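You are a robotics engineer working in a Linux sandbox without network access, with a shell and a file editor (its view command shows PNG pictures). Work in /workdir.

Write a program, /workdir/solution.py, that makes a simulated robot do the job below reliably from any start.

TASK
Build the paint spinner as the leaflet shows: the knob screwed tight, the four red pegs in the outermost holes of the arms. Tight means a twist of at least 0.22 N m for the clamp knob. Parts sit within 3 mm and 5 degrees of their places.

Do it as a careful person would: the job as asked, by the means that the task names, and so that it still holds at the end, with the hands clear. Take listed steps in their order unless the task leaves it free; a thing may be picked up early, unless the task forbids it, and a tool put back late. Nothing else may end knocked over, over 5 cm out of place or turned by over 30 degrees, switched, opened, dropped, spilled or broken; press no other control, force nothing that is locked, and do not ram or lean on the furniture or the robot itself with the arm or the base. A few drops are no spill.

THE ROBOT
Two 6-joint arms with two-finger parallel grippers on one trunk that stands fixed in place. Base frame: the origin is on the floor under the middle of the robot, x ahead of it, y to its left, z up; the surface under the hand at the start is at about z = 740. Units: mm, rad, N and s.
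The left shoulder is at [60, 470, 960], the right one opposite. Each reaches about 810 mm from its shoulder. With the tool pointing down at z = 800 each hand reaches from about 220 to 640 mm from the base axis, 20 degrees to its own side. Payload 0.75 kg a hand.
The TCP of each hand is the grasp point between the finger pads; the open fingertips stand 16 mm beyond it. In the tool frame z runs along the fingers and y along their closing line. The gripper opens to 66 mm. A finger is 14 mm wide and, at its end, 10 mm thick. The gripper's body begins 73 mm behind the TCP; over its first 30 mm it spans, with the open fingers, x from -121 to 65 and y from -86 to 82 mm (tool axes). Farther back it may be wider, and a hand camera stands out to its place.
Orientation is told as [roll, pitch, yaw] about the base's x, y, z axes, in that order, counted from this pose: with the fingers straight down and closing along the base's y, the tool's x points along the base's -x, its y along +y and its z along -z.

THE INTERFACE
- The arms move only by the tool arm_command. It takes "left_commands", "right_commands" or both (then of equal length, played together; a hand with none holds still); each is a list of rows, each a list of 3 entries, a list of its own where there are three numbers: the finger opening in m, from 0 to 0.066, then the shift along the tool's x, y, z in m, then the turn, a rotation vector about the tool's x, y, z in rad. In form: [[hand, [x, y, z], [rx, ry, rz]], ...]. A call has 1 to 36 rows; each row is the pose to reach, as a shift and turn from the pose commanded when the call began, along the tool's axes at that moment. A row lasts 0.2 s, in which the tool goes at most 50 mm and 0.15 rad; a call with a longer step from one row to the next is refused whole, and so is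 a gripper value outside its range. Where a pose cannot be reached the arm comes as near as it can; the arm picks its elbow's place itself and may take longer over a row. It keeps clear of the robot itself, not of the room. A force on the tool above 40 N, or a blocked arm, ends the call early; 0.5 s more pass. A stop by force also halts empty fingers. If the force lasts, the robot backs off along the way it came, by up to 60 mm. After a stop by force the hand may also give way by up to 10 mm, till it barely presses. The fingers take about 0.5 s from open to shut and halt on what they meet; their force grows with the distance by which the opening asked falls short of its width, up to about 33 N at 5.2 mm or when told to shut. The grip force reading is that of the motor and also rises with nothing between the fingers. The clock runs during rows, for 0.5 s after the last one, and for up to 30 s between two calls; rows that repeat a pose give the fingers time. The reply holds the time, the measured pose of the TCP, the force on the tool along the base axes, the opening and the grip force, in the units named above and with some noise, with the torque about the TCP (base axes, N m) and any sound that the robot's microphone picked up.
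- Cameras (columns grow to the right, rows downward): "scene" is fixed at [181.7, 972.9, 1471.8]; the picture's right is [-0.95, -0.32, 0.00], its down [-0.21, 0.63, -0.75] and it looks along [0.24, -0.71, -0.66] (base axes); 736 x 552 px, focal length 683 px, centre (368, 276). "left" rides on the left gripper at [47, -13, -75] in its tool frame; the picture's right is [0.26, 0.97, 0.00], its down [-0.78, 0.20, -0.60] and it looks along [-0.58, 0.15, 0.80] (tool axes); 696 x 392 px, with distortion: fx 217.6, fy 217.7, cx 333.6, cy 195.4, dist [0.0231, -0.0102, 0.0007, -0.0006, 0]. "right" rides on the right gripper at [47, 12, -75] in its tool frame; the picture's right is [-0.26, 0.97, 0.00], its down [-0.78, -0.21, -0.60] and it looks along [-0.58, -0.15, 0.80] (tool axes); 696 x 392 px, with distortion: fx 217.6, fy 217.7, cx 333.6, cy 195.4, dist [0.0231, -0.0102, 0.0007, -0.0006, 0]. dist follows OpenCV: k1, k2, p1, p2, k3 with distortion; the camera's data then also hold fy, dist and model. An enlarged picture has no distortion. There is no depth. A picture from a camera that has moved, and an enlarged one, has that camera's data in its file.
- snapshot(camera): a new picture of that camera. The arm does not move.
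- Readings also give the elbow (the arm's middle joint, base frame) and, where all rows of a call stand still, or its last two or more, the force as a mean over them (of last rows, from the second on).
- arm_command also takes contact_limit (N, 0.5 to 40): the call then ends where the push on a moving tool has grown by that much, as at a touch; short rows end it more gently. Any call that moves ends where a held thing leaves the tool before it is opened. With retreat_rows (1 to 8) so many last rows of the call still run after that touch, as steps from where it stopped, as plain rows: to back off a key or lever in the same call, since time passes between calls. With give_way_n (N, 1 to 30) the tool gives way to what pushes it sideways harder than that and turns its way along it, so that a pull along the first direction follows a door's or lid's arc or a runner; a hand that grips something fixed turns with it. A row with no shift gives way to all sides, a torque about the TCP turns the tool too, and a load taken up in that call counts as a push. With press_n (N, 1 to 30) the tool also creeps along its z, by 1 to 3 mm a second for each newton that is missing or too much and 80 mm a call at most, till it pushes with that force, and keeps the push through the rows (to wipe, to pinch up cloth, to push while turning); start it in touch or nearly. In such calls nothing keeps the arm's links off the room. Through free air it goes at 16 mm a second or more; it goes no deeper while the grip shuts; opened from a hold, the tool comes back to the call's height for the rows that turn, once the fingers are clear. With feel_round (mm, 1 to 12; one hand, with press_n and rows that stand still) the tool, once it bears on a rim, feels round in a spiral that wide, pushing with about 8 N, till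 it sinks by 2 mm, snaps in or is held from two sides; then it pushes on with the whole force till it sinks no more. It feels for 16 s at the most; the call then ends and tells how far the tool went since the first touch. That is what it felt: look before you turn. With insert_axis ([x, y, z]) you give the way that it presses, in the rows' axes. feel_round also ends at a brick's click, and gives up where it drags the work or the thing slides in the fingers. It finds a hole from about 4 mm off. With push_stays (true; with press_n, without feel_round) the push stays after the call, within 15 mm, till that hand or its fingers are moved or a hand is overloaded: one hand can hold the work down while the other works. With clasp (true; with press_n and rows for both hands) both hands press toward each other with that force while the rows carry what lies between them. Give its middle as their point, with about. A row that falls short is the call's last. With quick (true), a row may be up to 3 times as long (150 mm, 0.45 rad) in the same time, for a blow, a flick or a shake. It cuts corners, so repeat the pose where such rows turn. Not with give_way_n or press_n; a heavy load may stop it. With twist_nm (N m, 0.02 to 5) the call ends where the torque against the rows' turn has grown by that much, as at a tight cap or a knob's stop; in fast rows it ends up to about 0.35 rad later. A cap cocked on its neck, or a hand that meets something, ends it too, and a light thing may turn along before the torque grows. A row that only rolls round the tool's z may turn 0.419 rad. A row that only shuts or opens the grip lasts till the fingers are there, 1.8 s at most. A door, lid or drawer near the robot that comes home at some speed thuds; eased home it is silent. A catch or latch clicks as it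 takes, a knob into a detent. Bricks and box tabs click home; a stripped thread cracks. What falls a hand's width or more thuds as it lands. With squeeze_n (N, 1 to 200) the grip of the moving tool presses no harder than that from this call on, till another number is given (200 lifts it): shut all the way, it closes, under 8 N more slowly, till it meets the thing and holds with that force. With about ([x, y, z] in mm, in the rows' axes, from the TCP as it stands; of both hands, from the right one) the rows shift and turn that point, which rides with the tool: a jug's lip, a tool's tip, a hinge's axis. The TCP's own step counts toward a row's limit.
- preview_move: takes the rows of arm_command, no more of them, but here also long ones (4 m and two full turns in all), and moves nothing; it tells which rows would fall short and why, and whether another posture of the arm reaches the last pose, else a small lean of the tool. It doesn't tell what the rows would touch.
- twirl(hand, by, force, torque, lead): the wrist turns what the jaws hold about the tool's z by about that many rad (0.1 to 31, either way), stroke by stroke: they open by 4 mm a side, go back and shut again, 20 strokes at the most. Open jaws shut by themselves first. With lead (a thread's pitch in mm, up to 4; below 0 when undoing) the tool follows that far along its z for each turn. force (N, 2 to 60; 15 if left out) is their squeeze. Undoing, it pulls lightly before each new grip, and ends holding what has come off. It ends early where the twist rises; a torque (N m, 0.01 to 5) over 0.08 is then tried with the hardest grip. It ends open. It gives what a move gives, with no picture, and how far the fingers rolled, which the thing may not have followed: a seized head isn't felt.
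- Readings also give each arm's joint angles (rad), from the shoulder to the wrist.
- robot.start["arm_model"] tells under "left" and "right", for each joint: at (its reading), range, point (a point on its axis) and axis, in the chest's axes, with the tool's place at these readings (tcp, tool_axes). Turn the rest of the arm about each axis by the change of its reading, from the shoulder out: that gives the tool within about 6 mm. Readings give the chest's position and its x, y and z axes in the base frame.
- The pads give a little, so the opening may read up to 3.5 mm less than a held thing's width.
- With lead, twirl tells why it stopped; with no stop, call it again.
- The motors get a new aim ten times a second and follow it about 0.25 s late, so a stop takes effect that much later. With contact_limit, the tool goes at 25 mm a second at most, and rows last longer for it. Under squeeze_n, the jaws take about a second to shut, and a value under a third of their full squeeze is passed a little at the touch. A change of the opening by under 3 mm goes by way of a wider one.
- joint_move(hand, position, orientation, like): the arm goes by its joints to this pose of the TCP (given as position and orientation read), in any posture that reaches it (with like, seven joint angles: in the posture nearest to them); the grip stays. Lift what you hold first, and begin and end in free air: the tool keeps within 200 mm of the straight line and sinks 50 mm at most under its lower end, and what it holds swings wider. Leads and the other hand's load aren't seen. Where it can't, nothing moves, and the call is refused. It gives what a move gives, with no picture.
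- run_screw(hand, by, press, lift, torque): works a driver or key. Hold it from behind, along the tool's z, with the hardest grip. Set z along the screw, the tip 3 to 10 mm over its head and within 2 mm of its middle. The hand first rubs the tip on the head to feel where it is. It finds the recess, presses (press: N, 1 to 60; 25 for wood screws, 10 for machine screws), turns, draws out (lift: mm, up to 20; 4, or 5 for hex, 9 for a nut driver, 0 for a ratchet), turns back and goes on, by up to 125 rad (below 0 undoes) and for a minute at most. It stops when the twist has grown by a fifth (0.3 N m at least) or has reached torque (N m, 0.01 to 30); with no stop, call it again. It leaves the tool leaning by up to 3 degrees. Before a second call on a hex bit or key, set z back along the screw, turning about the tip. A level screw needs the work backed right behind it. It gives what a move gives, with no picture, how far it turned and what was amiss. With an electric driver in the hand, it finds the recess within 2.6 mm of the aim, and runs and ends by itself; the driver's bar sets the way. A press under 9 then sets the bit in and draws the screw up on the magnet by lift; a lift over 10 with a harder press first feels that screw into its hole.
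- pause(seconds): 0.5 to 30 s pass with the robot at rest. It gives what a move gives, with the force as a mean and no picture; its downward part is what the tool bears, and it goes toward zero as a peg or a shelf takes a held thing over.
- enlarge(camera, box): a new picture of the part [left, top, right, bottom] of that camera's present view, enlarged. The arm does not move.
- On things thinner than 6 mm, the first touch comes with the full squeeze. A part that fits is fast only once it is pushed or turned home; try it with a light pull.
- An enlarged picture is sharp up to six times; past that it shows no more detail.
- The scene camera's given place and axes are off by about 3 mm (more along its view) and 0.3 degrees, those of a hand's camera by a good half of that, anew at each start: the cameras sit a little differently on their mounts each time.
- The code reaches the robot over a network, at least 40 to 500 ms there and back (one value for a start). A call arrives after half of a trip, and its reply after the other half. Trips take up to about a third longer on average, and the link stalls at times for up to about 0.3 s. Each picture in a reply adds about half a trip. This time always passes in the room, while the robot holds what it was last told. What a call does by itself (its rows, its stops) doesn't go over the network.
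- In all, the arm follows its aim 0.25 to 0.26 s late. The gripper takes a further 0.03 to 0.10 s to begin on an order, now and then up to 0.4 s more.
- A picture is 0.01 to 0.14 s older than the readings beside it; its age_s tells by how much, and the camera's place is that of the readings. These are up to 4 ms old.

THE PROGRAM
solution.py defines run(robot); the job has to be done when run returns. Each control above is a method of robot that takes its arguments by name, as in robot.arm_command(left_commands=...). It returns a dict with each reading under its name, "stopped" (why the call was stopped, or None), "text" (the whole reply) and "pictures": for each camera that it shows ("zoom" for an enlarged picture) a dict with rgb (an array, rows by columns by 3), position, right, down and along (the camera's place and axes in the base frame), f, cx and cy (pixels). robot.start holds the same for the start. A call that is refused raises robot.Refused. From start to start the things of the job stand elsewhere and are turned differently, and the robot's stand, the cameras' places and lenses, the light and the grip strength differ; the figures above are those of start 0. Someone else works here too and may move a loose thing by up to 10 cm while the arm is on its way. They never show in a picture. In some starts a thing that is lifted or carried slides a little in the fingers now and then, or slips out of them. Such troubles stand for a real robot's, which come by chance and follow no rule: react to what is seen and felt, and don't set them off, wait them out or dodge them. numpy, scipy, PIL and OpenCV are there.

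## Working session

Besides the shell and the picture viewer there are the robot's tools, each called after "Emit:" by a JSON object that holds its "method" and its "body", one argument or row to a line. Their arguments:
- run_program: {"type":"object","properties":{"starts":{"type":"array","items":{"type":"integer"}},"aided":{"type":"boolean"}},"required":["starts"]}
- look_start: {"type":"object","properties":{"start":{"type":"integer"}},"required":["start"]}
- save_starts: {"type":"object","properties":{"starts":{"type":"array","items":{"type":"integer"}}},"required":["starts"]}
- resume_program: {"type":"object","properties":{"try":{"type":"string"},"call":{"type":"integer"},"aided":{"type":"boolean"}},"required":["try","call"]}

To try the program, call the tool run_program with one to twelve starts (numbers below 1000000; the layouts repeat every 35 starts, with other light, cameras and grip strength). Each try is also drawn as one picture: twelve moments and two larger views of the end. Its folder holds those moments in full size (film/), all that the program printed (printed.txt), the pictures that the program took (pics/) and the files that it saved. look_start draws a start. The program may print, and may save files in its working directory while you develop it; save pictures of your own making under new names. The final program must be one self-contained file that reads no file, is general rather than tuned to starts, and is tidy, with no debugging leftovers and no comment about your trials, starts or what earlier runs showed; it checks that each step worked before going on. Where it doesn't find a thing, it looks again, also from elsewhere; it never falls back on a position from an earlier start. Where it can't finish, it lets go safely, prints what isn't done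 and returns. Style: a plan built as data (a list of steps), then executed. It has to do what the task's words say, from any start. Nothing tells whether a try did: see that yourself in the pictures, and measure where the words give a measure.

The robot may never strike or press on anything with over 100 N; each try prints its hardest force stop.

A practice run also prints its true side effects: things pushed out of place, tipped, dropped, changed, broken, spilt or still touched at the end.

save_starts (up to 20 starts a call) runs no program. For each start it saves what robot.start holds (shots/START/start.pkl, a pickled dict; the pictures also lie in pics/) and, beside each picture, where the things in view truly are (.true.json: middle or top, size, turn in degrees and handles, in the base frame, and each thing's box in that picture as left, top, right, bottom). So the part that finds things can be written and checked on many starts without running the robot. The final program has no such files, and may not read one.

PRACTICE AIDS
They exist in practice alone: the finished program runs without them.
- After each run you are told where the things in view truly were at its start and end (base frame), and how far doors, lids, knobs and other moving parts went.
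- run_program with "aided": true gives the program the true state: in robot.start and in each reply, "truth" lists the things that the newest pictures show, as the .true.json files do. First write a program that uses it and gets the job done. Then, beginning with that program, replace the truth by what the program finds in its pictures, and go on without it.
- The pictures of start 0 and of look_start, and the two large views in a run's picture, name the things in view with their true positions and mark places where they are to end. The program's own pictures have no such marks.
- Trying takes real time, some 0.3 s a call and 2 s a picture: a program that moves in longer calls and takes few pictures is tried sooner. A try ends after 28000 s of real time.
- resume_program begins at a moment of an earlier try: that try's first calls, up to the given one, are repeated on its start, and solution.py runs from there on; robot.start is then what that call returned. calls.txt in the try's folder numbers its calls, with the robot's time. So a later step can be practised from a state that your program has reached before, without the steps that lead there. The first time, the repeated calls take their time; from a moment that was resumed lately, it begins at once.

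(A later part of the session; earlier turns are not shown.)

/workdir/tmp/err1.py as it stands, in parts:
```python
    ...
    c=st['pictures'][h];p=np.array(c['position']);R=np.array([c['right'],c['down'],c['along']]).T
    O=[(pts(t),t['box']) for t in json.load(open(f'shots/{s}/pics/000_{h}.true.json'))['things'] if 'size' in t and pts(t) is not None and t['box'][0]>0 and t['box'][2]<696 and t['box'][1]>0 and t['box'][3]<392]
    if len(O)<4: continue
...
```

```bash
cd /workdir; sed -i "s/if 'size' in t and/if 'size' in t and 'box' in t and/" tmp/err1.py; python3 tmp/err1.py
```

```text
0 left 5 dp(rad,tan,z) [ 1.9 -0.6  4.4] dr [-0.2 -0.1 -2.6] rms 14.35 [0.8 0.3 1.5 1.4]
0 right 8 dp(rad,tan,z) [-1.   2.9  1.2] dr [ 4.4 -1.3  0. ] rms 10.52 [0.8 0.5 1.2 1.5]
1 left 5 dp(rad,tan,z) [4.2 1.6 4. ] dr [-2.5  0.2 -0.5] rms 1.56 [0.9 0.4 1.1 1.6]
1 right 8 dp(rad,tan,z) [-1.6  2.7 -2.7] dr [ 1.1 -1.9  2.2] rms 4.02 [ 0.4 -0.   1.6  1.6]
2 left 10 dp(rad,tan,z) [ 2.5 -0.6  0.5] dr [ 0.1 -1.3 -3.8] rms 14.30 [1.1 0.3 1.2 1.7]
2 right 8 dp(rad,tan,z) [-7.2 -2.4  2.3] dr [2.  1.2 0.3] rms 5.48 [0.9 0.2 1.3 1.6]
3 left 11 dp(rad,tan,z) [0.9 1.2 2.4] dr [-0.   0.6 -4.3] rms 19.26 [0.9 0.3 1.2 1.7]
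3 right 9 dp(rad,tan,z) [-6.5 -2.3  5. ] dr [ 6.  -1.7 -1.1] rms 13.28 [0.9 0.3 1.4 1.5]
4 left 6 dp(rad,tan,z) [-2.5 -5.4 -0. ] dr [-5.  -0.3  3.1] rms 3.73 [0.7 0.3 1.4 1.5]
4 right 10 dp(rad,tan,z) [3.7 8.3 0.3] dr [-1.4 -0.7 -3.8] rms 2.28 [0.9 0.1 1.4 1.6]
5 left 8 dp(rad,tan,z) [-3.6 10.  -0.8] dr [ 0.3  2.7 -0.2] rms 0.85 [1.1 0.5 0.9 1.8]
5 right 5 dp(rad,tan,z) [6.  0.1 1. ] dr [-2.7  2.5 -0.3] rms 6.00 [0.6 0.2 1.5 1.5]
6 left 10 dp(rad,tan,z) [3.6 1.6 5.3] dr [ 0.9  1.4 -0.1] rms 5.93 [0.9 0.2 1.5 1.5]
6 right 9 dp(rad,tan,z) [ 0.4 -0.7  0.3] dr [ 0.1  0.5 -2.7] rms 9.62 [0.9 0.4 1.2 1.6]
7 left 8 dp(rad,tan,z) [ 4.  -5.7  1.1] dr [ 2.6 -1.8 -6.2] rms 18.69 [0.7 0.1 1.5 1.6]
7 right 7 dp(rad,tan,z) [ 1.1 -0.5  1.2] dr [-2.9  1.9  3.2] rms 16.14 [0.9 0.5 1.1 1.6]
8 left 8 dp(rad,tan,z) [ 1.9 -2.7  2.7] dr [-3.1 -1.3  0.4] rms 32.07 [0.9 0.2 1.5 1.4]
8 right 5 dp(rad,tan,z) [ 9.1 -3.  -1.7] dr [-5.   2.2  4.4] rms 14.27 [0.7 0.2 1.4 1.5]
9 left 8 dp(rad,tan,z) [-1.2 -5.2  0.8] dr [-1.7 -0.9  3. ] rms 12.16 [0.9 0.2 1.4 1.5]
9 right 9 dp(rad,tan,z) [ 5.7  2.2 -3. ] dr [-2.6 -1.4 -1.3] rms 5.85 [1.1 0.3 1.1 1.7]
10 left 8 dp(rad,tan,z) [ 3.8  2.9 -4.1] dr [4.2 0.5 0.5] rms 4.59 [0.9 0.1 1.4 1.6]
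10 right 8 dp(rad,tan,z) [2.7 2.  0.2] dr [-1.9 -0.6 -0.1] rms 9.11 [0.9 0.3 1.5 1.4]
11 left 5 dp(rad,tan,z) [-6.1 -1.6  1.5] dr [ 0.4 -1.1 -1.4] rms 3.53 [1.  0.5 0.9 1.7]
11 right 10 dp(rad,tan,z) [-6.7 -9.8 -1.3] dr [-0.5  1.6  2.4] rms 9.81 [0.7 0.  1.5 1.7]
12 left 5 dp(rad,tan,z) [3.1 1.1 4.3] dr [-1.9  1.2  1.5] rms 9.68 [ 0.2 -0.1  1.7  1.5]
12 right 9 dp(rad,tan,z) [-7.1 -6.3  3.9] dr [2.7 3.  0.4] rms 11.85 [1.  0.6 0.9 1.6]
13 left 6 dp(rad,tan,z) [-0.9  7.5  3.4] dr [-2.8  3.4  1.5] rms 1.09 [0.9 0.4 1.2 1.6]
14 left 8 dp(rad,tan,z) [-2.6  6.   2.2] dr [ 0.3  2.  -1.9] rms 16.77 [1.  0.5 1.1 1.5]
14 right 6 dp(rad,tan,z) [-0.5  0.3  1.4] dr [-1.1  0.6  1.1] rms 6.41 [0.7 0.2 1.5 1.5]
15 left 7 dp(rad,tan,z) [-4.1 18.8  7.4] dr [-4.2  3.7 -1.7] rms 34.56 [0.8 0.6 1.1 1.5]
15 right 4 dp(rad,tan,z) [10.  -1.4  7.7] dr [-1.7  0.9  0.1] rms 19.61 [0.3 0.2 1.5 1.4]
16 left 5 dp(rad,tan,z) [ 0.5 -1.6  0.7] dr [ 2.8  2.1 -2.4] rms 4.30 [ 0.7 -0.   1.5  1.6]
16 right 11 dp(rad,tan,z) [-5.2 -1.1  3.4] dr [-0.9  0.9 -1.1] rms 10.41 [1.1 0.3 1.1 1.8]
17 right 7 dp(rad,tan,z) [ 3.8  2.9 -1.4] dr [-4.1 -0.6 -0.7] rms 4.55 [0.9 0.5 1.1 1.6]
18 left 4 dp(rad,tan,z) [10.7  9.8  3.2] dr [ 0.4  1.6 -2.7] rms 9.09 [ 0.2 -0.   1.6  1.6]
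18 right 7 dp(rad,tan,z) [1.2 8.9 4.3] dr [ 2.5 -2.3 -3.5] rms 10.65 [1.  0.7 0.9 1.6]
19 left 9 dp(rad,tan,z) [ 2.7 -0.4 -2.4] dr [ 2.7 -0.2 -1.6] rms 1.59 [1.1 0.4 1.1 1.7]
19 right 11 dp(rad,tan,z) [4.5 7.1 2.1] dr [-0.7 -2.  -1.5] rms 8.47 [0.9 0.  1.4 1.7]
20 left 10 dp(rad,tan,z) [ 0.7  2.4 -0.2] dr [ 2.5  0.8 -4. ] rms 15.80 [1.1 0.4 1.1 1.7]
20 right 8 dp(rad,tan,z) [-1.6 -0.1 -2.2] dr [ 1.5  0.8 -4.9] rms 0.47 [0.9 0.1 1.4 1.6]
21 left 7 dp(rad,tan,z) [-5.5 -5.5  0.2] dr [-3.1 -1.2  2.3] rms 18.90 [0.7 0.2 1.5 1.5]
21 right 11 dp(rad,tan,z) [-2.8  4.4  1.1] dr [ 1.3 -2.3  1.4] rms 6.85 [1.1 0.3 1.1 1.7]
22 left 11 dp(rad,tan,z) [-1.  -1.7  2.6] dr [-0.8  0.7 -2.3] rms 14.88 [1.  0.2 1.3 1.7]
22 right 5 dp(rad,tan,z) [ 4.6 -1.2  0.6] dr [-4.4  1.9  2.1] rms 7.23 [0.9 0.4 1.2 1.6]
23 right 8 dp(rad,tan,z) [-6.6 -6.   1.7] dr [ 0.2 -1.4 -1.5] rms 10.00 [0.9 0.2 1.5 1.5]
```

```bash
cd /workdir; mkdir -p dev; cat > dev/geo0.py <<'E'
import json,numpy as np,cv2
from scipy.optimize import least_squares
np.set_printoptions(precision=2,suppress=True,linewidth=200)
def cam(i):
    c=json.load(open(f'runs/001_start0/pics/{i:03d}_zoom.json'));c['p']=np.array(c['position']);c['R']=np.array([c['right'],c['down'],c['along']]).T;return c
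def proj(P,c):
    X=(np.atleast_2d(P)-c['p'])@c['R'];return X[:,:2]/X[:,2:]*c['f']+[c['cx'],c['cy']]
def plane(u,z,c):
    d=c['R']@np.array([(u[0]-c['cx'])/c['f'],(u[1]-c['cy'])/c['f'],1]);return c['p']+d*(z-c['p'][2])/d[2]
def height(u,xy,c):
    d=c['R']@np.array([(u[0]-c['cx'])/c['f'],(u[1]-c['cy'])/c['f'],1]);t=(np.array(xy)-c['p'][:2])@d[:2]/(d[:2]@d[:2]);return c['p'][2]+t*d[2]-746
c=cam(7)
top=plane((372,139),808,c);print('foot',top)
dist=np.linalg.norm(top-c['p']);s=dist/c['f'];print('mm/px',s)
print('disc top z',height((363,271),top[:2],c),'boss top',height((365,222),top[:2],c),'boss dia',155*s,'spindle',45*s)
c=cam(8)
top=plane((1088-736,163),799,c);print('hub',top);s=np.linalg.norm(top-c['p'])/c['f']
print('hub top z',height((1074-736,258),top[:2],c),'stud',36*s,'dia',228*s)
for u in((1018,178),(1150,192),(1008,248),(1140,261)):
    print(plane((u[0]-736,u[1]),746+38,c)-top)
c=cam(6)
P=[plane(u,758,c) for u in((76,340),(135,355),(343,408),(407,425))];print(P,np.linalg.norm(P[0]-P[3]),np.linalg.norm(P[1]-P[2]))
print(np.linalg.norm(plane((226,367),758,c)-plane((263,377),758,c)))
c=cam(10)
P=[plane((u[0]-736,u[1]-552),760,c) for u in((1126,939),(1194,836),(1257,739))];print(P);s=np.linalg.norm(P[0]-c['p'])/c['f'];print('hole',39*s)
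top=plane((881-736,900-552),786,c);s=np.linalg.norm(top-c['p'])/c['f'];print('peg',top,66*s,31*s,30*s,[height((u[0]-736,u[1]-552),top[:2],c) for u in((883,928),(885,1002),(886,1038))])
top=plane((1012-736,701-552),764,c);s=np.linalg.norm(top-c['p'])/c['f'];print('knob',top,131*s,118*s)
c=cam(9);top=plane((366,823),756,c) if 0 else plane((366,823-552),756,c);s=np.linalg.norm(top-c['p'])/c['f'];print('bearing',top,np.array([220,183,124,84])*s)
E
python3 dev/geo0.py
```

```text
foot [347.05 151.82 808.  ]
mm/px 0.25500206971428374
disc top z 18.115623702692687 boss top 34.646658571680064 boss dia 39.52532080571398 spindle 11.475093137142768
hub [ 306.15 -216.11  799.  ]
hub top z 30.17489466100062 stud 7.855817972899612 dia 49.753513828364206
[ 15.84 -15.47 -15.  ]
[-11.92 -18.65 -15.  ]
[ 12.48  13.79 -15.  ]
[-14.76  10.16 -15.  ]
[array([554.98,  20.81, 758.  ]), array([521.13,  23.72, 758.  ]), array([406.1 ,  33.71, 758.  ]), array([371.86,  37.23, 758.  ])] 183.85147214602898 115.46325873528022
20.840488339871005
[array([538.19, -85.11, 760.  ]), array([ 537.18, -135.25,  760.  ]), array([ 536.44, -184.93,  760.  ])]
hole 9.58323466801403
peg [585.43 -44.05 786.  ] 15.816777623068111 7.4290925199259314 7.1894443741218685 [np.float64(32.25306824931204), np.float64(11.502288244460487), np.float64(1.2451774514548788)]
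knob [ 599.85 -176.37  764.  ] 34.35286806090656 30.943804818221174
bearing [ 417.18 -149.21  756.  ] [32.52 27.05 18.33 12.42]
```

```bash
cd /workdir; cat > solution.py <<'E'
import pickle, numpy as np
from scipy.spatial.transform import Rotation as Ro
R0=np.diag([-1.,1,-1])
def Rof(o): return Ro.from_euler('xyz',o).as_matrix()@R0
LOG=[]
def run(robot):
    cmd={h:[np.array(robot.start[h+'_position']),Rof(robot.start[h+'_orientation'])] for h in('left','right')}
    def go(h,p,o,op=0.066,hold=2):
        p=np.array(p,float);R=Rof(o);p0,Rc=cmd[h]
        d=Rc.T@(p-p0)/1000;rv=Ro.from_matrix(Rc.T@R).as_rotvec()
        n=int(max(1,np.ceil(np.linalg.norm(d)/0.04),np.ceil(np.linalg.norm(rv)/0.12)))
        rows=[[op,list(d*min(1,k/n)),list(rv*min(1,k/n))] for k in range(1,n+1+hold)]
        r=robot.arm_command(**{h+'_commands':rows})
        cmd[h]=[p,R]
        if r['stopped']: print(r['stopped'])
        return r
    def snap(h,r,tag='cal'):
        s=robot.snapshot(camera=h)
        LOG.append((h,{k:v for k,v in r.items() if k!='pictures'},s['pictures'][h],tag))
    LOG.append(('start',{k:v for k,v in robot.start.items()},None,'start'))
    rng=np.random.default_rng(1)
    for h,o,sg in(('left','right',1),('right','left',-1)):
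        go(o,[300,-sg*420,1020],[0,0,0])
        for k in range(22):
            while True:
                p=np.array([rng.uniform(260,470),sg*rng.uniform(-20,330),rng.uniform(890,960)])
                if np.hypot(p[0]-60,p[1]-sg*470)<560:break
            az=np.arctan2(p[1]-sg*470,p[0]-60)
            lean=rng.choice([0,0,0.3,0.6,-0.3]); yaw=np.clip(az+rng.uniform(-1.2,1.2),-1.3,1.3)
            R=Ro.from_rotvec(lean*np.array([np.sin(az),-np.cos(az),0]))*Ro.from_euler('z',yaw)
            r=go(h,p,R.as_euler('xyz')); snap(h,r)
        r=go(h,[330,sg*250,900],[0,0,0])
        for op in(0.066,0.048,0.032,0.016,0.0):
            r=go(h,[330,sg*250,900],[0,0,0],op,4); snap(h,r,'fing')
        z=robot.enlarge(camera=h,box=[250,100,420,200]);print(z['text'],{k:(v if k!='rgb' else v.shape) for k,v in z['pictures']['zoom'].items()});print({k:v for k,v in LOG[-1][2].items() if k!='rgb'})
        LOG.append((h,{k:v for k,v in r.items() if k!='pictures'},z['pictures']['zoom'],'zoom'))
        go(h,[330,sg*250,1000],[0,0,0])
    pickle.dump(LOG,open('log.pkl','wb'))
E
```

```text
(no output)
```

Emit:
{"method": "run_program", "body": {
  "starts": [0,4,6],
  "aided": true
}}

```text
start 0: the program ran to its end; ended at 146 s after 116 calls; force stops 0; side effects: none; picture: runs/005_start0/film.png
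truly, at the start (base frame, mm): spinner foot middle [351.0, 153.0, 777.0], turned 6.0 degrees; splash bowl middle [455.0, 456.0, 788.0], turned 16.0 degrees; ball bearing middle [421.0, -148.0, 751.0], turned -161.0 degrees; spinner hub middle [310.0, -215.0, 772.0], turned 97.0 degrees; blue spinner arm middle [468.0, 30.0, 752.0], turned 175.0 degrees; orange spinner arm middle [495.0, -312.0, 752.0], turned -3.0 degrees; carrier peg middle [485.0, 169.0, 766.0], turned 154.0 degrees; carrier peg middle [590.0, -44.0, 766.0], turned -94.0 degrees; carrier peg middle [314.0, -14.0, 766.0], turned 11.0 degrees; carrier peg middle [610.0, 87.0, 766.0], turned -25.0 degrees; clamp knob middle [605.0, -177.0, 755.0], turned 69.0 degrees; spinner board middle [441.0, 133.0, 743.0], turned -91.0 degrees; peg holder middle [541.0, -159.0, 753.0], turned -91.0 degrees; spinner leaflet middle [747.0, 127.0, 873.0], turned -89.0 degrees
truly, at the end (base frame, mm): spinner foot middle [351.0, 153.0, 777.0], turned 6.0 degrees; splash bowl middle [455.0, 456.0, 788.0], turned 16.0 degrees; ball bearing middle [421.0, -148.0, 751.0], turned -161.0 degrees; spinner hub middle [310.0, -215.0, 772.0], turned 97.0 degrees; blue spinner arm middle [468.0, 30.0, 752.0], turned 175.0 degrees; orange spinner arm middle [495.0, -312.0, 752.0], turned -3.0 degrees; carrier peg middle [485.0, 169.0, 766.0], turned 154.0 degrees; carrier peg middle [590.0, -44.0, 766.0], turned -94.0 degrees; carrier peg middle [314.0, -14.0, 766.0], turned 11.0 degrees; carrier peg middle [610.0, 87.0, 766.0], turned -25.0 degrees; clamp knob middle [605.0, -177.0, 755.0], turned 69.0 degrees; peg holder middle [541.0, -159.0, 753.0], turned -91.0 degrees; spinner board middle [441.0, 133.0, 743.0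], turned -91.0 degrees
3.91 times; it has an f, cx and cy of its own {'position': array([282.4, 238.8, 979.1]), 'right': array([-0.257 ,  0.9663, -0.009 ]), 'down': array([0.7698, 0.2103, 0.6026]), 'along': array([ 0.5842,  0.148 , -0.798 ]), 'f': 850.6, 'cx': 342.2, 'cy': 371.4, 'age_s': 0.096, 'rgb': (390, 696, 3)}
{'position': array([282.4, 238.8, 979.1]), 'right': array([-0.257 ,  0.9663, -0.009 ]), 'down': array([0.7698, 0.2103, 0.6027]), 'along': array([ 0.5843,  0.148 , -0.798 ]), 'f': 217.6, 'cx': 333.6, 'cy': 195.4, 'fy': 217.7, 'dist': array([ 0.0231, -0.0102,  0.0007, -0.0006,  0.    ]), 'model': 'radial', 'age_s': 0.096}
3.91 times; it has an f, cx and cy of its own {'position': array([ 282.3, -236.4,  972. ]), 'right': array([ 2.571e-01,  9.664e-01, -8.000e-04]), 'down': array([ 0.7789, -0.2068,  0.5921]), 'along': array([ 0.572 , -0.1528, -0.8059]), 'f': 850.6, 'cx': 342.2, 'cy': 371.4, 'age_s': 0.103, 'rgb': (390, 696, 3)}
{'position': array([ 282.3, -236.4,  972. ]), 'right': array([ 2.571e-01,  9.664e-01, -8.000e-04]), 'down': array([ 0.7789, -0.2068,  0.5921]), 'along': array([ 0.572 , -0.1528, -0.8059]), 'f': 217.6, 'cx': 333.6, 'cy': 195.4, 'fy': 217.7, 'dist': array([ 0.0231, -0.0102,  0.0007, -0.0006,  0.    ]), 'model': 'radial', 'age_s': 0.092}

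start 4: the program ran to its end; ended at 173 s after 116 calls; force stops 0; side effects: none; picture: runs/005_start4/film.png
truly, at the start (base frame, mm): spinner foot middle [413.0, 181.0, 777.0], turned -153.0 degrees; splash bowl middle [426.0, 462.0, 788.0], turned 74.0 degrees; ball bearing middle [305.0, 2.0, 751.0], turned -169.0 degrees; spinner hub middle [312.0, -156.0, 772.0], turned 149.0 degrees; blue spinner arm middle [368.0, -145.0, 752.0], turned -90.0 degrees; orange spinner arm middle [423.0, -145.0, 752.0], turned -90.0 degrees; carrier peg middle [485.0, 68.0, 766.0], turned 117.0 degrees; carrier peg middle [351.0, 57.0, 766.0], turned -164.0 degrees; carrier peg middle [478.0, -21.0, 766.0], turned -7.0 degrees; carrier peg middle [274.0, -279.0, 766.0], turned 58.0 degrees; clamp knob middle [335.0, -299.0, 755.0], turned -23.0 degrees; spinner board middle [398.0, 145.0, 743.0], turned -90.0 degrees; spinner leaflet middle [695.0, 145.0, 873.0], turned -90.0 degrees; peg holder middle [503.0, -145.0, 753.0], turned -90.0 degrees
truly, at the end (base frame, mm): spinner foot middle [413.0, 181.0, 777.0], turned -153.0 degrees; splash bowl middle [426.0, 462.0, 788.0], turned 74.0 degrees; ball bearing middle [305.0, 2.0, 751.0], turned -169.0 degrees; spinner hub middle [312.0, -156.0, 772.0], turned 149.0 degrees; blue spinner arm middle [368.0, -145.0, 752.0], turned -90.0 degrees; orange spinner arm middle [423.0, -145.0, 752.0], turned -90.0 degrees; carrier peg middle [485.0, 68.0, 766.0], turned 117.0 degrees; carrier peg middle [351.0, 57.0, 766.0], turned -164.0 degrees; carrier peg middle [478.0, -21.0, 766.0], turned -7.0 degrees; carrier peg middle [274.0, -279.0, 766.0], turned 58.0 degrees; clamp knob middle [335.0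, -299.0, 755.0], turned -23.0 degrees; peg holder middle [503.0, -145.0, 753.0], turned -90.0 degrees; spinner board middle [398.0, 145.0, 743.0], turned -90.0 degrees
3.91 times; it has an f, cx and cy of its own {'position': array([282. , 237.9, 979.4]), 'right': array([-0.2526,  0.9674, -0.0124]), 'down': array([0.7706, 0.209 , 0.6021]), 'along': array([ 0.5851,  0.1425, -0.7984]), 'f': 850.6, 'cx': 342.2, 'cy': 371.4, 'age_s': 0.026, 'rgb': (390, 696, 3)}
{'position': array([282. , 237.9, 979.5]), 'right': array([-0.2525,  0.9675, -0.0125]), 'down': array([0.7705, 0.209 , 0.6022]), 'along': array([ 0.5852,  0.1424, -0.7983]), 'f': 217.6, 'cx': 333.6, 'cy': 195.4, 'fy': 217.7, 'dist': array([ 0.0231, -0.0102,  0.0007, -0.0006,  0.    ]), 'model': 'radial', 'age_s': 0.015}
3.91 times; it has an f, cx and cy of its own {'position': array([ 282.9, -237.4,  970.2]), 'right': array([ 0.2517,  0.9678, -0.0081]), 'down': array([ 0.7824, -0.1986,  0.5902]), 'along': array([ 0.5696, -0.1549, -0.8073]), 'f': 850.6, 'cx': 342.2, 'cy': 371.4, 'age_s': 0.037, 'rgb': (390, 696, 3)}
{'position': array([ 283. , -237.3,  970.2]), 'right': array([ 0.2516,  0.9678, -0.0081]), 'down': array([ 0.7824, -0.1985,  0.5901]), 'along': array([ 0.5696, -0.1549, -0.8073]), 'f': 217.6, 'cx': 333.6, 'cy': 195.4, 'fy': 217.7, 'dist': array([ 0.0231, -0.0102,  0.0007, -0.0006,  0.    ]), 'model': 'radial', 'age_s': 0.035}

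start 6: the program ran to its end; ended at 178 s after 116 calls; force stops 0; side effects: none; picture: runs/005_start6/film.png
truly, at the start (base frame, mm): spinner foot middle [534.0, 224.0, 777.0], turned -28.0 degrees; splash bowl middle [557.0, 485.0, 788.0], turned -90.0 degrees; ball bearing middle [340.0, -63.0, 751.0], turned 42.0 degrees; spinner hub middle [672.0, -207.0, 772.0], turned 60.0 degrees; blue spinner arm middle [468.0, -95.0, 752.0], turned -90.0 degrees; orange spinner arm middle [523.0, -95.0, 752.0], turned -90.0 degrees; carrier peg middle [421.0, 2.0, 766.0], turned -3.0 degrees; carrier peg middle [386.0, 176.0, 766.0], turned 103.0 degrees; carrier peg middle [523.0, 72.0, 766.0], turned 134.0 degrees; carrier peg middle [603.0, 109.0, 766.0], turned -90.0 degrees; clamp knob middle [470.0, 63.0, 755.0], turned -77.0 degrees; spinner board middle [498.0, 195.0, 743.0], turned -90.0 degrees; peg holder middle [603.0, -95.0, 753.0], turned -90.0 degrees
truly, at the end (base frame, mm): spinner foot middle [534.0, 224.0, 777.0], turned -28.0 degrees; splash bowl middle [557.0, 485.0, 788.0], turned -90.0 degrees; ball bearing middle [340.0, -63.0, 751.0], turned 42.0 degrees; spinner hub middle [672.0, -207.0, 772.0], turned 60.0 degrees; blue spinner arm middle [468.0, -95.0, 752.0], turned -90.0 degrees; orange spinner arm middle [523.0, -95.0, 752.0], turned -90.0 degrees; carrier peg middle [421.0, 2.0, 766.0], turned -3.0 degrees; carrier peg middle [386.0, 176.0, 766.0], turned 103.0 degrees; carrier peg middle [523.0, 72.0, 766.0], turned 134.0 degrees; carrier peg middle [603.0, 109.0, 766.0], turned -90.0 degrees; clamp knob middle [470.0, 63.0, 755.0], turned -77.0 degrees; peg holder middle [603.0, -95.0, 753.0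], turned -90.0 degrees; spinner board middle [498.0, 195.0, 743.0], turned -90.0 degrees
3.91 times; it has an f, cx and cy of its own {'position': array([281.7, 237. , 979.1]), 'right': array([-0.2555,  0.9668, -0.0094]), 'down': array([0.7735, 0.2102, 0.5979]), 'along': array([ 0.5801,  0.1455, -0.8015]), 'f': 850.6, 'cx': 342.2, 'cy': 371.4, 'age_s': 0.032, 'rgb': (390, 696, 3)}
{'position': array([281.6, 237. , 979.1]), 'right': array([-0.2554,  0.9668, -0.0095]), 'down': array([0.7735, 0.2102, 0.5979]), 'along': array([ 0.5801,  0.1454, -0.8015]), 'f': 217.6, 'cx': 333.6, 'cy': 195.4, 'fy': 217.7, 'dist': array([ 0.0231, -0.0102,  0.0007, -0.0006,  0.    ]), 'model': 'radial', 'age_s': 0.054}
3.91 times; it has an f, cx and cy of its own {'position': array([ 282.4, -238.5,  972.3]), 'right': array([ 0.2561,  0.9667, -0.0036]), 'down': array([ 0.7839, -0.2056,  0.5859]), 'along': array([ 0.5656, -0.1529, -0.8104]), 'f': 850.6, 'cx': 342.2, 'cy': 371.4, 'age_s': 0.027, 'rgb': (390, 696, 3)}
{'position': array([ 282.4, -238.4,  972.3]), 'right': array([ 0.2561,  0.9667, -0.0038]), 'down': array([ 0.784 , -0.2055,  0.5858]), 'along': array([ 0.5655, -0.153 , -0.8104]), 'f': 217.6, 'cx': 333.6, 'cy': 195.4, 'fy': 217.7, 'dist': array([ 0.0231, -0.0102,  0.0007, -0.0006,  0.    ]), 'model': 'radial', 'age_s': 0.053}
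```

```bash
ls /workdir/runs
```

```text
001_start0
004_start0
005_start0
005_start4
005_start6
```

```bash
cd /workdir; cat > dev/v0.py <<'E'
import numpy as np, cv2, json, pickle
from scipy.spatial.transform import Rotation as Ro
from scipy.optimize import least_squares
np.set_printoptions(precision=2,suppress=True,linewidth=200)
def pose(R=np.eye(3),p=(0,0,0)):
    T=np.eye(4);T[:3,:3]=R;T[:3,3]=p;return T
def inv(T): return pose(T[:3,:3].T,-T[:3,:3].T@T[:3,3])
def rot(v): return cv2.Rodrigues(np.asarray(v,float))[0]
def rv(R): return Ro.from_matrix(R[:3,:3]).as_rotvec()
def app(T,P): return P@T[:3,:3].T+T[:3,3]
R0=np.diag([-1.,1,-1])
def Rof(o): return Ro.from_euler('xyz',o).as_matrix()@R0
class Cam:
    def __init__(s,c):
        s.rgb=c['rgb'];s.f=c['f'];s.fy=c.get('fy',c['f']);s.c=np.array([c['cx'],c['cy']]);s.d=np.array(c.get('dist',[0]*5),float)
        R=np.array([c['right'],c['down'],c['along']]).T;u,_,v=np.linalg.svd(R);s.T=pose(u@v,c['position'])
        s.img=cv2.GaussianBlur(s.rgb.astype(np.float32),(0,0),0.7)
    def px(s,X):
        z=np.maximum(X[...,2],1e-3);x=X[...,0]/z;y=X[...,1]/z
        k1,k2,p1,p2,_=s.d;r2=np.minimum(x*x+y*y,4);g=1+k1*r2+k2*r2*r2
        return np.stack([s.f*(x*g+2*p1*x*y+p2*(r2+2*x*x)),s.fy*(y*g+p1*(r2+2*y*y)+2*p2*x*y)],-1)+s.c
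def circ(x,y,z,r,step):
    n=max(10,int(6.28*r/step));a=np.arange(n)*2*np.pi/n
    return np.c_[x+r*np.cos(a),y+r*np.sin(a),z+0*a],np.c_[-np.sin(a),np.cos(a),0*a]
def line(a,b,step):
    a=np.array(a,float);b=np.array(b,float);L=np.linalg.norm(b-a);n=max(1,int(L/step));t=(np.arange(n)+.5)/n
    return a+t[:,None]*(b-a),np.tile((b-a)/L,(n,1))
def hit_cyl(P,E,x,y,z0,z1,r):
    D=E-P;o=P[:,:2]-[x,y];a=(D[:,:2]**2).sum(1)+1e-12;b=(o*D[:,:2]).sum(1);c=(o*o).sum(1)-r*r;q=b*b-a*c;sq=np.sqrt(np.maximum(q,0))
    dz=np.where(abs(D[:,2])<1e-9,1e-9,D[:,2]);ta=(z0-P[:,2])/dz;tb=(z1-P[:,2])/dz
    lo=np.maximum(np.maximum((-b-sq)/a,np.minimum(ta,tb)),0);hi=np.minimum(np.minimum((-b+sq)/a,np.maximum(ta,tb)),1)
    return (q>0)&(hi>lo)
def hit_box(P,E,lo,hi):
    D=E-P;D=np.where(abs(D)<1e-9,1e-9,D);a=(lo-P)/D;b=(hi-P)/D
    return np.minimum(np.maximum(a,b).min(1),1)>np.maximum(np.minimum(a,b).max(1),0)
class Shape:
    def __init__(s,circles=(),sides=(),boxes=(),cyls=(),wall=None):
        s.circles,s.sides,s.boxes,s.cyls,s.wall=circles,sides,boxes,cyls,wall
    def hides(s,P,E,m=-0.25):
        h=np.zeros(len(P),bool)
        for x,y,z0,z1,r in s.cyls: h|=hit_cyl(P,E,x,y,z0-m,z1+m,r+m)
        for lo,hi in s.boxes: h|=hit_box(P,E,np.array(lo)-m,np.array(hi)+m)
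        if s.wall:
            ri,ro,z=s.wall;t=(z-P[:,2])/(E[2]-P[:,2]);Q=P+t[:,None]*(E-P);ins=np.hypot(P[:,0],P[:,1])<ri+.1
            h|=np.where(ins,(t>1e-4)&(np.hypot(Q[:,0],Q[:,1])>ri-1),hit_cyl(P,E,0,0,0,z+m,ro+m))
        return h
    def edges(s,E,step):
        L=[circ(*c,step) for c in s.circles]
        for x,y,z0,z1,r0,r1 in s.sides:
            d=E[:2]-[x,y];n=np.linalg.norm(d);k=(r0+(r1-r0)*(E[2]-z0)/(z1-z0))/max(n,1e-6)
            if abs(k)<.95:
                for sg in(-1,1):
                    a=np.arctan2(d[1],d[0])+sg*np.arccos(k);c,si=np.cos(a),np.sin(a)
                    L.append(line((x+r0*c,y+r0*si,z0),(x+r1*c,y+r1*si,z1),step))
        for lo,hi in s.boxes:
            B=np.array([lo,hi],float)
            for ax in range(3):
                o=[k for k in range(3) if k!=ax]
                for i in(0,1):
                    for j in(0,1):
                        a=B[0].copy();a[o[0]]=B[i,o[0]];a[o[1]]=B[j,o[1]];b=a.copy();b[ax]=B[1,ax];L.append(line(a,b,step))
        P=np.vstack([l[0] for l in L]);Tn=np.vstack([l[1] for l in L]);idx=np.concatenate([[i]*len(l[0]) for i,l in enumerate(L)])
        k=~s.hides(P,E);return P[k],Tn[k],idx[k]
def bar(L,w,h,holes,r): return Shape(circles=[(x,0,h,r) for x in holes],boxes=[((-L,-w,0),(L,w,h))])
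SH={'spinner foot':Shape(circles=[(0,0,0,65),(0,0,17,65),(0,0,62,4.5)],sides=[(0,0,35,60,5.8,5.8)],cyls=[(0,0,0,17,65),(0,0,17,34,20),(0,0,34,60,5.8)]),
'splash bowl':Shape(circles=[(0,0,84,125),(0,0,84,122),(0,0,12,21),(0,0,12,25)],wall=(122,125,84)),
'ball bearing':Shape(circles=[(0,0,10,13.4),(0,0,10,9.1),(0,0,10,6.2)],cyls=[(0,0,0,10,16)]),
'blue spinner arm':bar(105,10,12,(-92,-58,58,92),4.5),'orange spinner arm':bar(105,10,12,(-92,-58,0,58,92),4.5),'peg holder':bar(100,18,14,(-75,-25,25,75),4.7),
'carrier peg':Shape(circles=[(0,0,10.5,8)],sides=[(0,0,10.5,32,8,8),(0,0,32,40,8,3.6)],cyls=[(0,0,10.5,32,8)]),
'clamp knob':Shape(circles=[(0,0,0,17),(0,0,16.5,17)],sides=[(0,0,0,16.5,17,17)],cyls=[(0,0,0,16.5,17)]),
'spinner board':Shape(boxes=[((-450,-180,5.9),(450,180,6))])}
def sample(img,U): return cv2.remap(img,U[...,0].astype(np.float32),U[...,1].astype(np.float32),cv2.INTER_LINEAR,borderMode=cv2.BORDER_REPLICATE)
def profile(cam,u,n,w,st=0.5):
    s=np.arange(-w-1,w+1+st/2,st);t=np.c_[-n[:,1],n[:,0]]
    I=sum(sample(cam.img,u[:,None]+s[None,:,None]*n[:,None]+k*t[:,None]) for k in(-1,0,1))/3
    g=np.linalg.norm(I[:,2:]-I[:,:-2],axis=2)/(2*st);return s[1:-1],g
def search(cam,u,n,w,thr=5):
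    s,g=profile(cam,u,n,w)
    pk=(g[:,1:-1]>=g[:,:-2])&(g[:,1:-1]>g[:,2:])&(g[:,1:-1]>thr)
    sc=np.where(pk,np.minimum(g[:,1:-1],30)**.7*np.exp(-.5*(s[1:-1]/(0.6*w))**2),0);j=sc.argmax(1)+1;i=np.arange(len(u))
    a,b,c=g[i,j-1],g[i,j],g[i,j+1];off=s[j]+0.5*.5*(a-c)/np.minimum(a-2*b+c,-1e-6)
    return off,sc.max(1)>0
def model(cam,Tc,objs,mask,pxstep=3):
    out=[]
    for k,(sh,T) in enumerate(objs):
        E=app(inv(T),Tc[:3,3]);P,Tn,idx=sh.edges(E,max(1.0,np.linalg.norm(E)/cam.f*pxstep));W=app(T,P);ok=np.ones(len(P),bool)
        for j,(s2,T2) in enumerate(objs):
            if j!=k and s2 is not SH['spinner board']: ok&=~s2.hides(app(inv(T2),W),app(inv(T2),Tc[:3,3]),1.0)
        X=app(inv(Tc),W);u=cam.px(X);d=cam.px(app(inv(Tc),W+.1*Tn@T[:3,:3].T))-u;d/=np.linalg.norm(d,axis=1,keepdims=True)+1e-12
        H,Wd=cam.rgb.shape[:2];ok&=(X[:,2]>20)&(u[:,0]>3)&(u[:,0]<Wd-4)&(u[:,1]>3)&(u[:,1]<H-4)
        if mask is not None: ok[ok]&=~mask[u[ok,1].astype(int),u[ok,0].astype(int)]
        out.append((P[ok],u[ok],np.c_[d[ok,1],-d[ok,0]],idx[ok]))
    return out
def draw(cam,M,z=2):
    im=cv2.resize(cam.rgb[...,::-1],None,fx=z,fy=z,interpolation=cv2.INTER_CUBIC)
    for m in M:
        for u in m[1]: cv2.circle(im,(int((u[0]+.5)*z),int((u[1]+.5)*z)),1,(0,255,0),-1)
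    return im
E
cat > dev/cal1.py <<'E'
import sys;sys.path.insert(0,'dev')
from v0 import *
def truth(s):
    T={}
    for c in ('scene','left','right'):
        for t in json.load(open(f'shots/{s}/pics/000_{c}.true.json'))['things']:
            if t['name'] in SH and not t['tilt']: T[(t['name'],tuple(t['centre']))]=(SH[t['name']],pose(rot([0,0,np.radians(t['yaw'])]),[*t['centre'][:2],t['foot_top_z'][0]]))
    return list(T.values())
def fitcam(cam,Tc,objs,mask,ws):
    for w in ws:
        M=model(cam,Tc,objs,mask);W=np.vstack([app(T,m[0]) for m,(s,T) in zip(M,objs)]);u=np.vstack([m[1] for m in M]);n=np.vstack([m[2] for m in M])
        wt=np.concatenate([np.full(len(m[0]),.3 if s is SH['spinner board'] else 1) for m,(s,T) in zip(M,objs)])
        off,ok=search(cam,u,n,w);tg=u+off[:,None]*n
        f=lambda x:np.r_[(wt*((cam.px(app(inv(Tc@pose(rot(x[3:]),x[:3])),W))-tg)*n).sum(1))[ok],x[:3]*.1]
        r=least_squares(f,np.zeros(6),loss='cauchy',f_scale=w/5,x_scale=[1,1,1,.005,.005,.005],max_nfev=8);Tc=Tc@pose(rot(r.x[3:]),r.x[:3])
    return Tc,np.mean(ok&(abs(off)<1))
def coarse(cam,Ttool,Tc,objs,mask):
    g=cv2.GaussianBlur(cam.img,(0,0),1.2);gx=cv2.Sobel(g,-1,1,0)/8;gy=cv2.Sobel(g,-1,0,1)/8
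    A=np.dstack([(gx*gx).sum(2),(gx*gy).sum(2),(gy*gy).sum(2)]);A[mask]=0
    A=A/(A[...,:1]+A[...,2:]+25);A=cv2.GaussianBlur(A,(0,0),1.5)
    M=model(cam,Tc,objs,mask,6);W=np.vstack([app(T,m[0]) for m,(s,T) in zip(M,objs)]);n=np.vstack([m[2] for m in M])
    a=np.radians(np.arange(-7,7.1,1));C=[]
    for x in a:
        for y in a:
            for z in a:
                T=Ttool@pose(rot([x,y,z]))@inv(Ttool)@Tc
                v=sample(A,cam.px(app(inv(T),W))[None])[0];C.append(((v[:,0]*(n[:,0]**2-.4)+2*v[:,1]*n[:,0]*n[:,1]+v[:,2]*(n[:,1]**2-.4)).sum(),T))
    C.sort(key=lambda c:-c[0]);return [c[1] for c in C[:12:4]]
if __name__=='__main__':
  OUT={}
  for s in(0,4,6):
    L=pickle.load(open(f'runs/005_start{s}/log.pkl','rb'));objs=truth(s)
    for h in('left','right'):
        S=[l for l in L if l[0]==h and l[3]=='cal']
        mask=cv2.dilate((np.percentile([l[2]['rgb'].max(2) for l in S],80,axis=0)<85).astype(np.uint8),np.ones((7,7)))>0
        res=[];ims=[]
        for _,r,pic,_ in S:
            cam=Cam(pic);Tt=pose(Rof(r[h+'_orientation']),r[h+'_position'])
            Tc,q=max([fitcam(cam,T,objs,mask,(10,8,6,4,3,2,2)) for T in coarse(cam,Tt,cam.T,objs,mask)],key=lambda a:a[1])
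            Ttrue=Tc@inv(cam.T)@Tt;D=inv(Tt)@Ttrue
            res.append((r,cam.T,Tc,q));ims.append(draw(cam,model(cam,Tc,objs,mask),1))
            if s==0: print(s,h,'%.2f'%q,np.array(r[h+'_joint angles'])[[0,1,3,4,5,6]],'dp',Ttrue[:3,3]-Tt[:3,3],'dr',np.degrees(rv(Ttrue@inv(Tt))),'tool',np.degrees(rv(D)))
        OUT[s,h]=res
        cv2.imwrite(f'tmp/cal{s}{h}.png',np.vstack([np.hstack(ims[i*2:i*2+2]) for i in range(3)]))
  pickle.dump(OUT,open('tmp/cal.pkl','wb'))
E
time python3 dev/cal1.py
```

```text
0 left 0.87 [ 0.47  0.29  1.78  0.01  1.38 -0.45] dp [-0.13 -0.11  2.61] dr [-0.79 -0.29 -2.19] tool [-0.36 -0.5   2.26]
0 left 0.79 [0.6  0.28 1.74 0.   1.44 0.11] dp [-0.3  -0.35  2.4 ] dr [-0.92 -0.13 -2.2 ] tool [ 0.03 -0.62  2.3 ]
0 left 0.91 [ 0.83  0.14  1.9  -0.    1.41  0.69] dp [-1.49 -0.85  2.84] dr [-1.03  0.16 -2.32] tool [ 0.47 -0.47  2.45]
0 left 0.88 [ 0.9   0.31  1.69 -0.01  1.13 -0.22] dp [-0.95 -0.25  1.85] dr [-0.55 -0.71 -2.33] tool [-0.4  -0.82  2.33]
0 left 0.88 [ 1.02  0.4   1.4  -0.01  1.34 -0.04] dp [-0.98 -0.25  3.05] dr [-0.59 -0.5  -2.28] tool [-0.13 -0.77  2.28]
0 left 0.81 [0.36 0.29 1.58 0.01 1.26 0.09] dp [-1.64 -0.16  2.75] dr [-0.13 -0.68 -2.21] tool [-0.04 -0.68  2.22]
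0 left 0.86 [ 1.03  0.33  1.5  -0.01  1.02 -0.26] dp [0.07 0.29 5.01] dr [-0.16 -0.77 -2.24] tool [-0.04 -0.56  2.31]
0 left 0.91 [0.58 0.04 2.   0.   0.81 1.  ] dp [-2.44 -0.48  2.83] dr [ 0.1  -0.73 -2.25] tool [ 0.56 -0.15  2.3 ]
0 left 0.90 [0.97 0.11 1.89 0.   1.12 0.35] dp [-1.52 -0.67  2.89] dr [-0.55 -0.44 -2.27] tool [ 0.22 -0.68  2.27]
0 left 0.90 [0.64 0.45 1.44 0.   1.25 0.81] dp [-1.99 -1.24  2.96] dr [-0.37 -0.53 -2.29] tool [ 0.47 -0.45  2.29]
0 left 0.88 [0.79 0.33 1.54 0.   1.28 0.77] dp [-1.35 -0.73  3.  ] dr [-0.52 -0.29 -2.25] tool [ 0.5  -0.32  2.25]
0 left 0.89 [0.56 0.28 1.75 0.01 1.13 0.72] dp [-1.71 -1.36  2.74] dr [-0.4  -0.38 -2.33] tool [ 0.43 -0.34  2.33]
0 left 0.86 [ 1.1   0.24  1.75 -0.01  0.55  0.92] dp [-3.24  0.76  0.77] dr [-0.28 -1.75 -1.93] tool [ 0.78 -0.73  2.4 ]
0 left 0.84 [ 0.93  0.79  0.93 -0.    1.71  0.36] dp [-0.76 -1.3   1.9 ] dr [-0.85 -0.08 -2.17] tool [ 0.07 -0.75  2.21]
0 left 0.84 [0.51 0.1  2.01 0.   0.74 0.33] dp [-2.63 -0.34  2.93] dr [ 0.34 -0.89 -2.2 ] tool [ 0.12 -0.61  2.32]
0 left 0.76 [ 0.39  0.24  1.79  0.01  1.1  -0.05] dp [-1.99  0.02  1.36] dr [-0.11 -1.26 -2.51] tool [-0.41 -1.16  2.52]
0 left 0.89 [0.72 0.95 0.5  0.   1.99 0.41] dp [-0.58 -1.14  2.57] dr [-0.86 -0.07 -2.11] tool [ 0.22 -0.58  2.2 ]
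0 left 0.91 [0.47 0.35 1.49 0.   1.33 0.38] dp [-1.72 -0.53  2.64] dr [-0.28 -0.59 -2.28] tool [ 0.18 -0.63  2.28]
0 left 0.83 [ 0.72  0.26  1.81  0.    1.38 -0.57] dp [ 1.09 -0.12  0.96] dr [-0.97 -0.21 -2.38] tool [-0.56 -0.58  2.45]
0 left 0.78 [ 0.75  0.32  1.7   0.    1.42 -0.25] dp [ 0.59 -1.1   2.12] dr [-0.86 -0.05 -2.22] tool [-0.22 -0.59  2.29]
0 left 0.87 [ 1.11  0.1   2.07 -0.03  0.39  0.35] dp [-4.07  0.54  0.91] dr [-0.23 -1.79 -1.92] tool [ 0.13 -1.05  2.41]
0 left 0.82 [ 0.7   0.09  1.88  0.01  1.17 -0.17] dp [-0.71 -0.35  2.59] dr [-0.33 -0.68 -2.33] tool [-0.28 -0.68  2.34]
0 right 0.87 [ 0.61  0.4   1.38  0.01  1.36 -0.1 ] dp [-1.75  1.04  1.93] dr [ 4.38  1.53 -0.29] tool [-4.32 -1.69  0.3 ]
0 right 0.92 [ 0.53 -0.1   2.23  0.01  1.02  0.57] dp [-1.63  1.81 -0.99] dr [ 4.25  0.77 -1.5 ] tool [-4.22  0.97  1.46]
0 right 0.94 [ 1.08  0.35  1.47 -0.    1.32  0.9 ] dp [-4.49  0.12  1.87] dr [ 3.33  3.03 -0.37] tool [-3.82  2.37  0.41]
0 right 0.89 [ 0.89  0.06  2.06 -0.02  0.43  0.13] dp [ 2.51 -4.99  2.28] dr [ 2.76  1.26 -1.88] tool [-1.35 -1.2   3.08]
0 right 0.88 [ 0.54 -0.03  2.07  0.01  0.81  0.12] dp [-1.15 -1.23  1.4 ] dr [ 3.73  0.67 -1.52] tool [-3.12 -1.    2.43]
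0 right 0.92 [ 1.02  0.67  1.07 -0.01  1.39  0.52] dp [-1.07 -0.02  3.71] dr [ 3.49  3.47 -0.02] tool [-4.73  1.37  0.07]
0 right 0.85 [ 0.96  0.44  1.42 -0.01  1.3  -0.34] dp [-3.73  1.35  0.49] dr [ 3.4   2.66 -0.66] tool [-3.49 -2.56  0.59]
0 right 0.88 [ 0.55  0.49  1.32  0.01  1.62 -0.75] dp [-2.6   2.68  1.43] dr [ 4.63  1.63 -0.49] tool [-2.76 -3.98 -0.9 ]
0 right 0.93 [0.74 0.48 1.47 0.01 1.21 0.69] dp [-1.43  2.07  2.04] dr [ 3.72  1.91 -1.21] tool [-3.82  1.73  1.13]
0 right 0.92 [0.94 0.   2.   0.   0.85 0.5 ] dp [-3.03 -0.53  2.16] dr [ 3.06  1.88 -1.22] tool [-3.14  0.16  2.1 ]
0 right 0.89 [0.7  0.46 1.45 0.01 1.23 0.23] dp [-1.23  1.56  2.3 ] dr [ 3.85  1.85 -0.91] tool [-4.26 -0.09  0.95]
0 right 0.88 [ 0.64  0.24  1.86  0.    1.34 -0.56] dp [-4.    2.79 -0.13] dr [ 4.43  1.74 -1.74] tool [-3.51 -3.64  0.28]
0 right 0.92 [0.97 0.31 1.67 0.   1.16 0.26] dp [-3.16 -0.59  2.82] dr [ 3.62  3.01 -0.94] tool [-4.71 -0.06  0.94]
0 right 0.92 [ 0.59  0.72  0.89  0.01  1.82 -0.04] dp [-0.92  1.15  1.92] dr [4.84 2.11 0.23] tool [-4.86 -1.16 -1.73]
0 right 0.84 [ 0.92  0.55  1.19 -0.    1.73 -0.37] dp [-2.9   1.85  1.8 ] dr [ 3.78  3.67 -0.28] tool [-4.4  -2.57 -1.36]
0 right 0.85 [0.79 0.57 1.14 0.   1.43 0.28] dp [-1.13  1.78  2.19] dr [ 3.91  2.45 -0.03] tool [-4.6   0.23  0.05]
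0 right 0.83 [ 0.84  0.35  1.7   0.    1.11 -0.45] dp [-2.56  0.05  1.56] dr [ 3.71  2.31 -1.36] tool [-3.27 -2.94  1.27]
0 right 0.86 [ 0.72 -0.09  2.2   0.    0.74  0.69] dp [-0.13 -0.94  1.59] dr [ 3.43  1.2  -1.62] tool [-2.99  0.71  2.53]
0 right 0.90 [ 0.57 -0.01  2.04  0.01  0.8  -0.62] dp [-0.47 -2.07  1.33] dr [ 3.64  0.91 -1.15] tool [-1.78 -2.73  2.19]
0 right 0.88 [ 1.02  0.19  1.8  -0.01  1.13  0.05] dp [-3.61 -0.01  2.81] dr [ 3.21  3.19 -0.99] tool [-4.44 -0.81  1.06]
0 right 0.85 [ 1.07  0.42  1.4  -0.01  1.3  -0.23] dp [-4.05  0.8   0.57] dr [ 3.03  3.06 -0.5 ] tool [-3.77 -2.07  0.57]
0 right 0.84 [ 0.53  0.15  1.81  0.01  1.2  -0.25] dp [-2.47  1.37  1.1 ] dr [ 4.32  1.   -0.96] tool [-3.81 -2.3   0.91]
real	4m46.780s
user	4m45.542s
sys	0m0.942s
```

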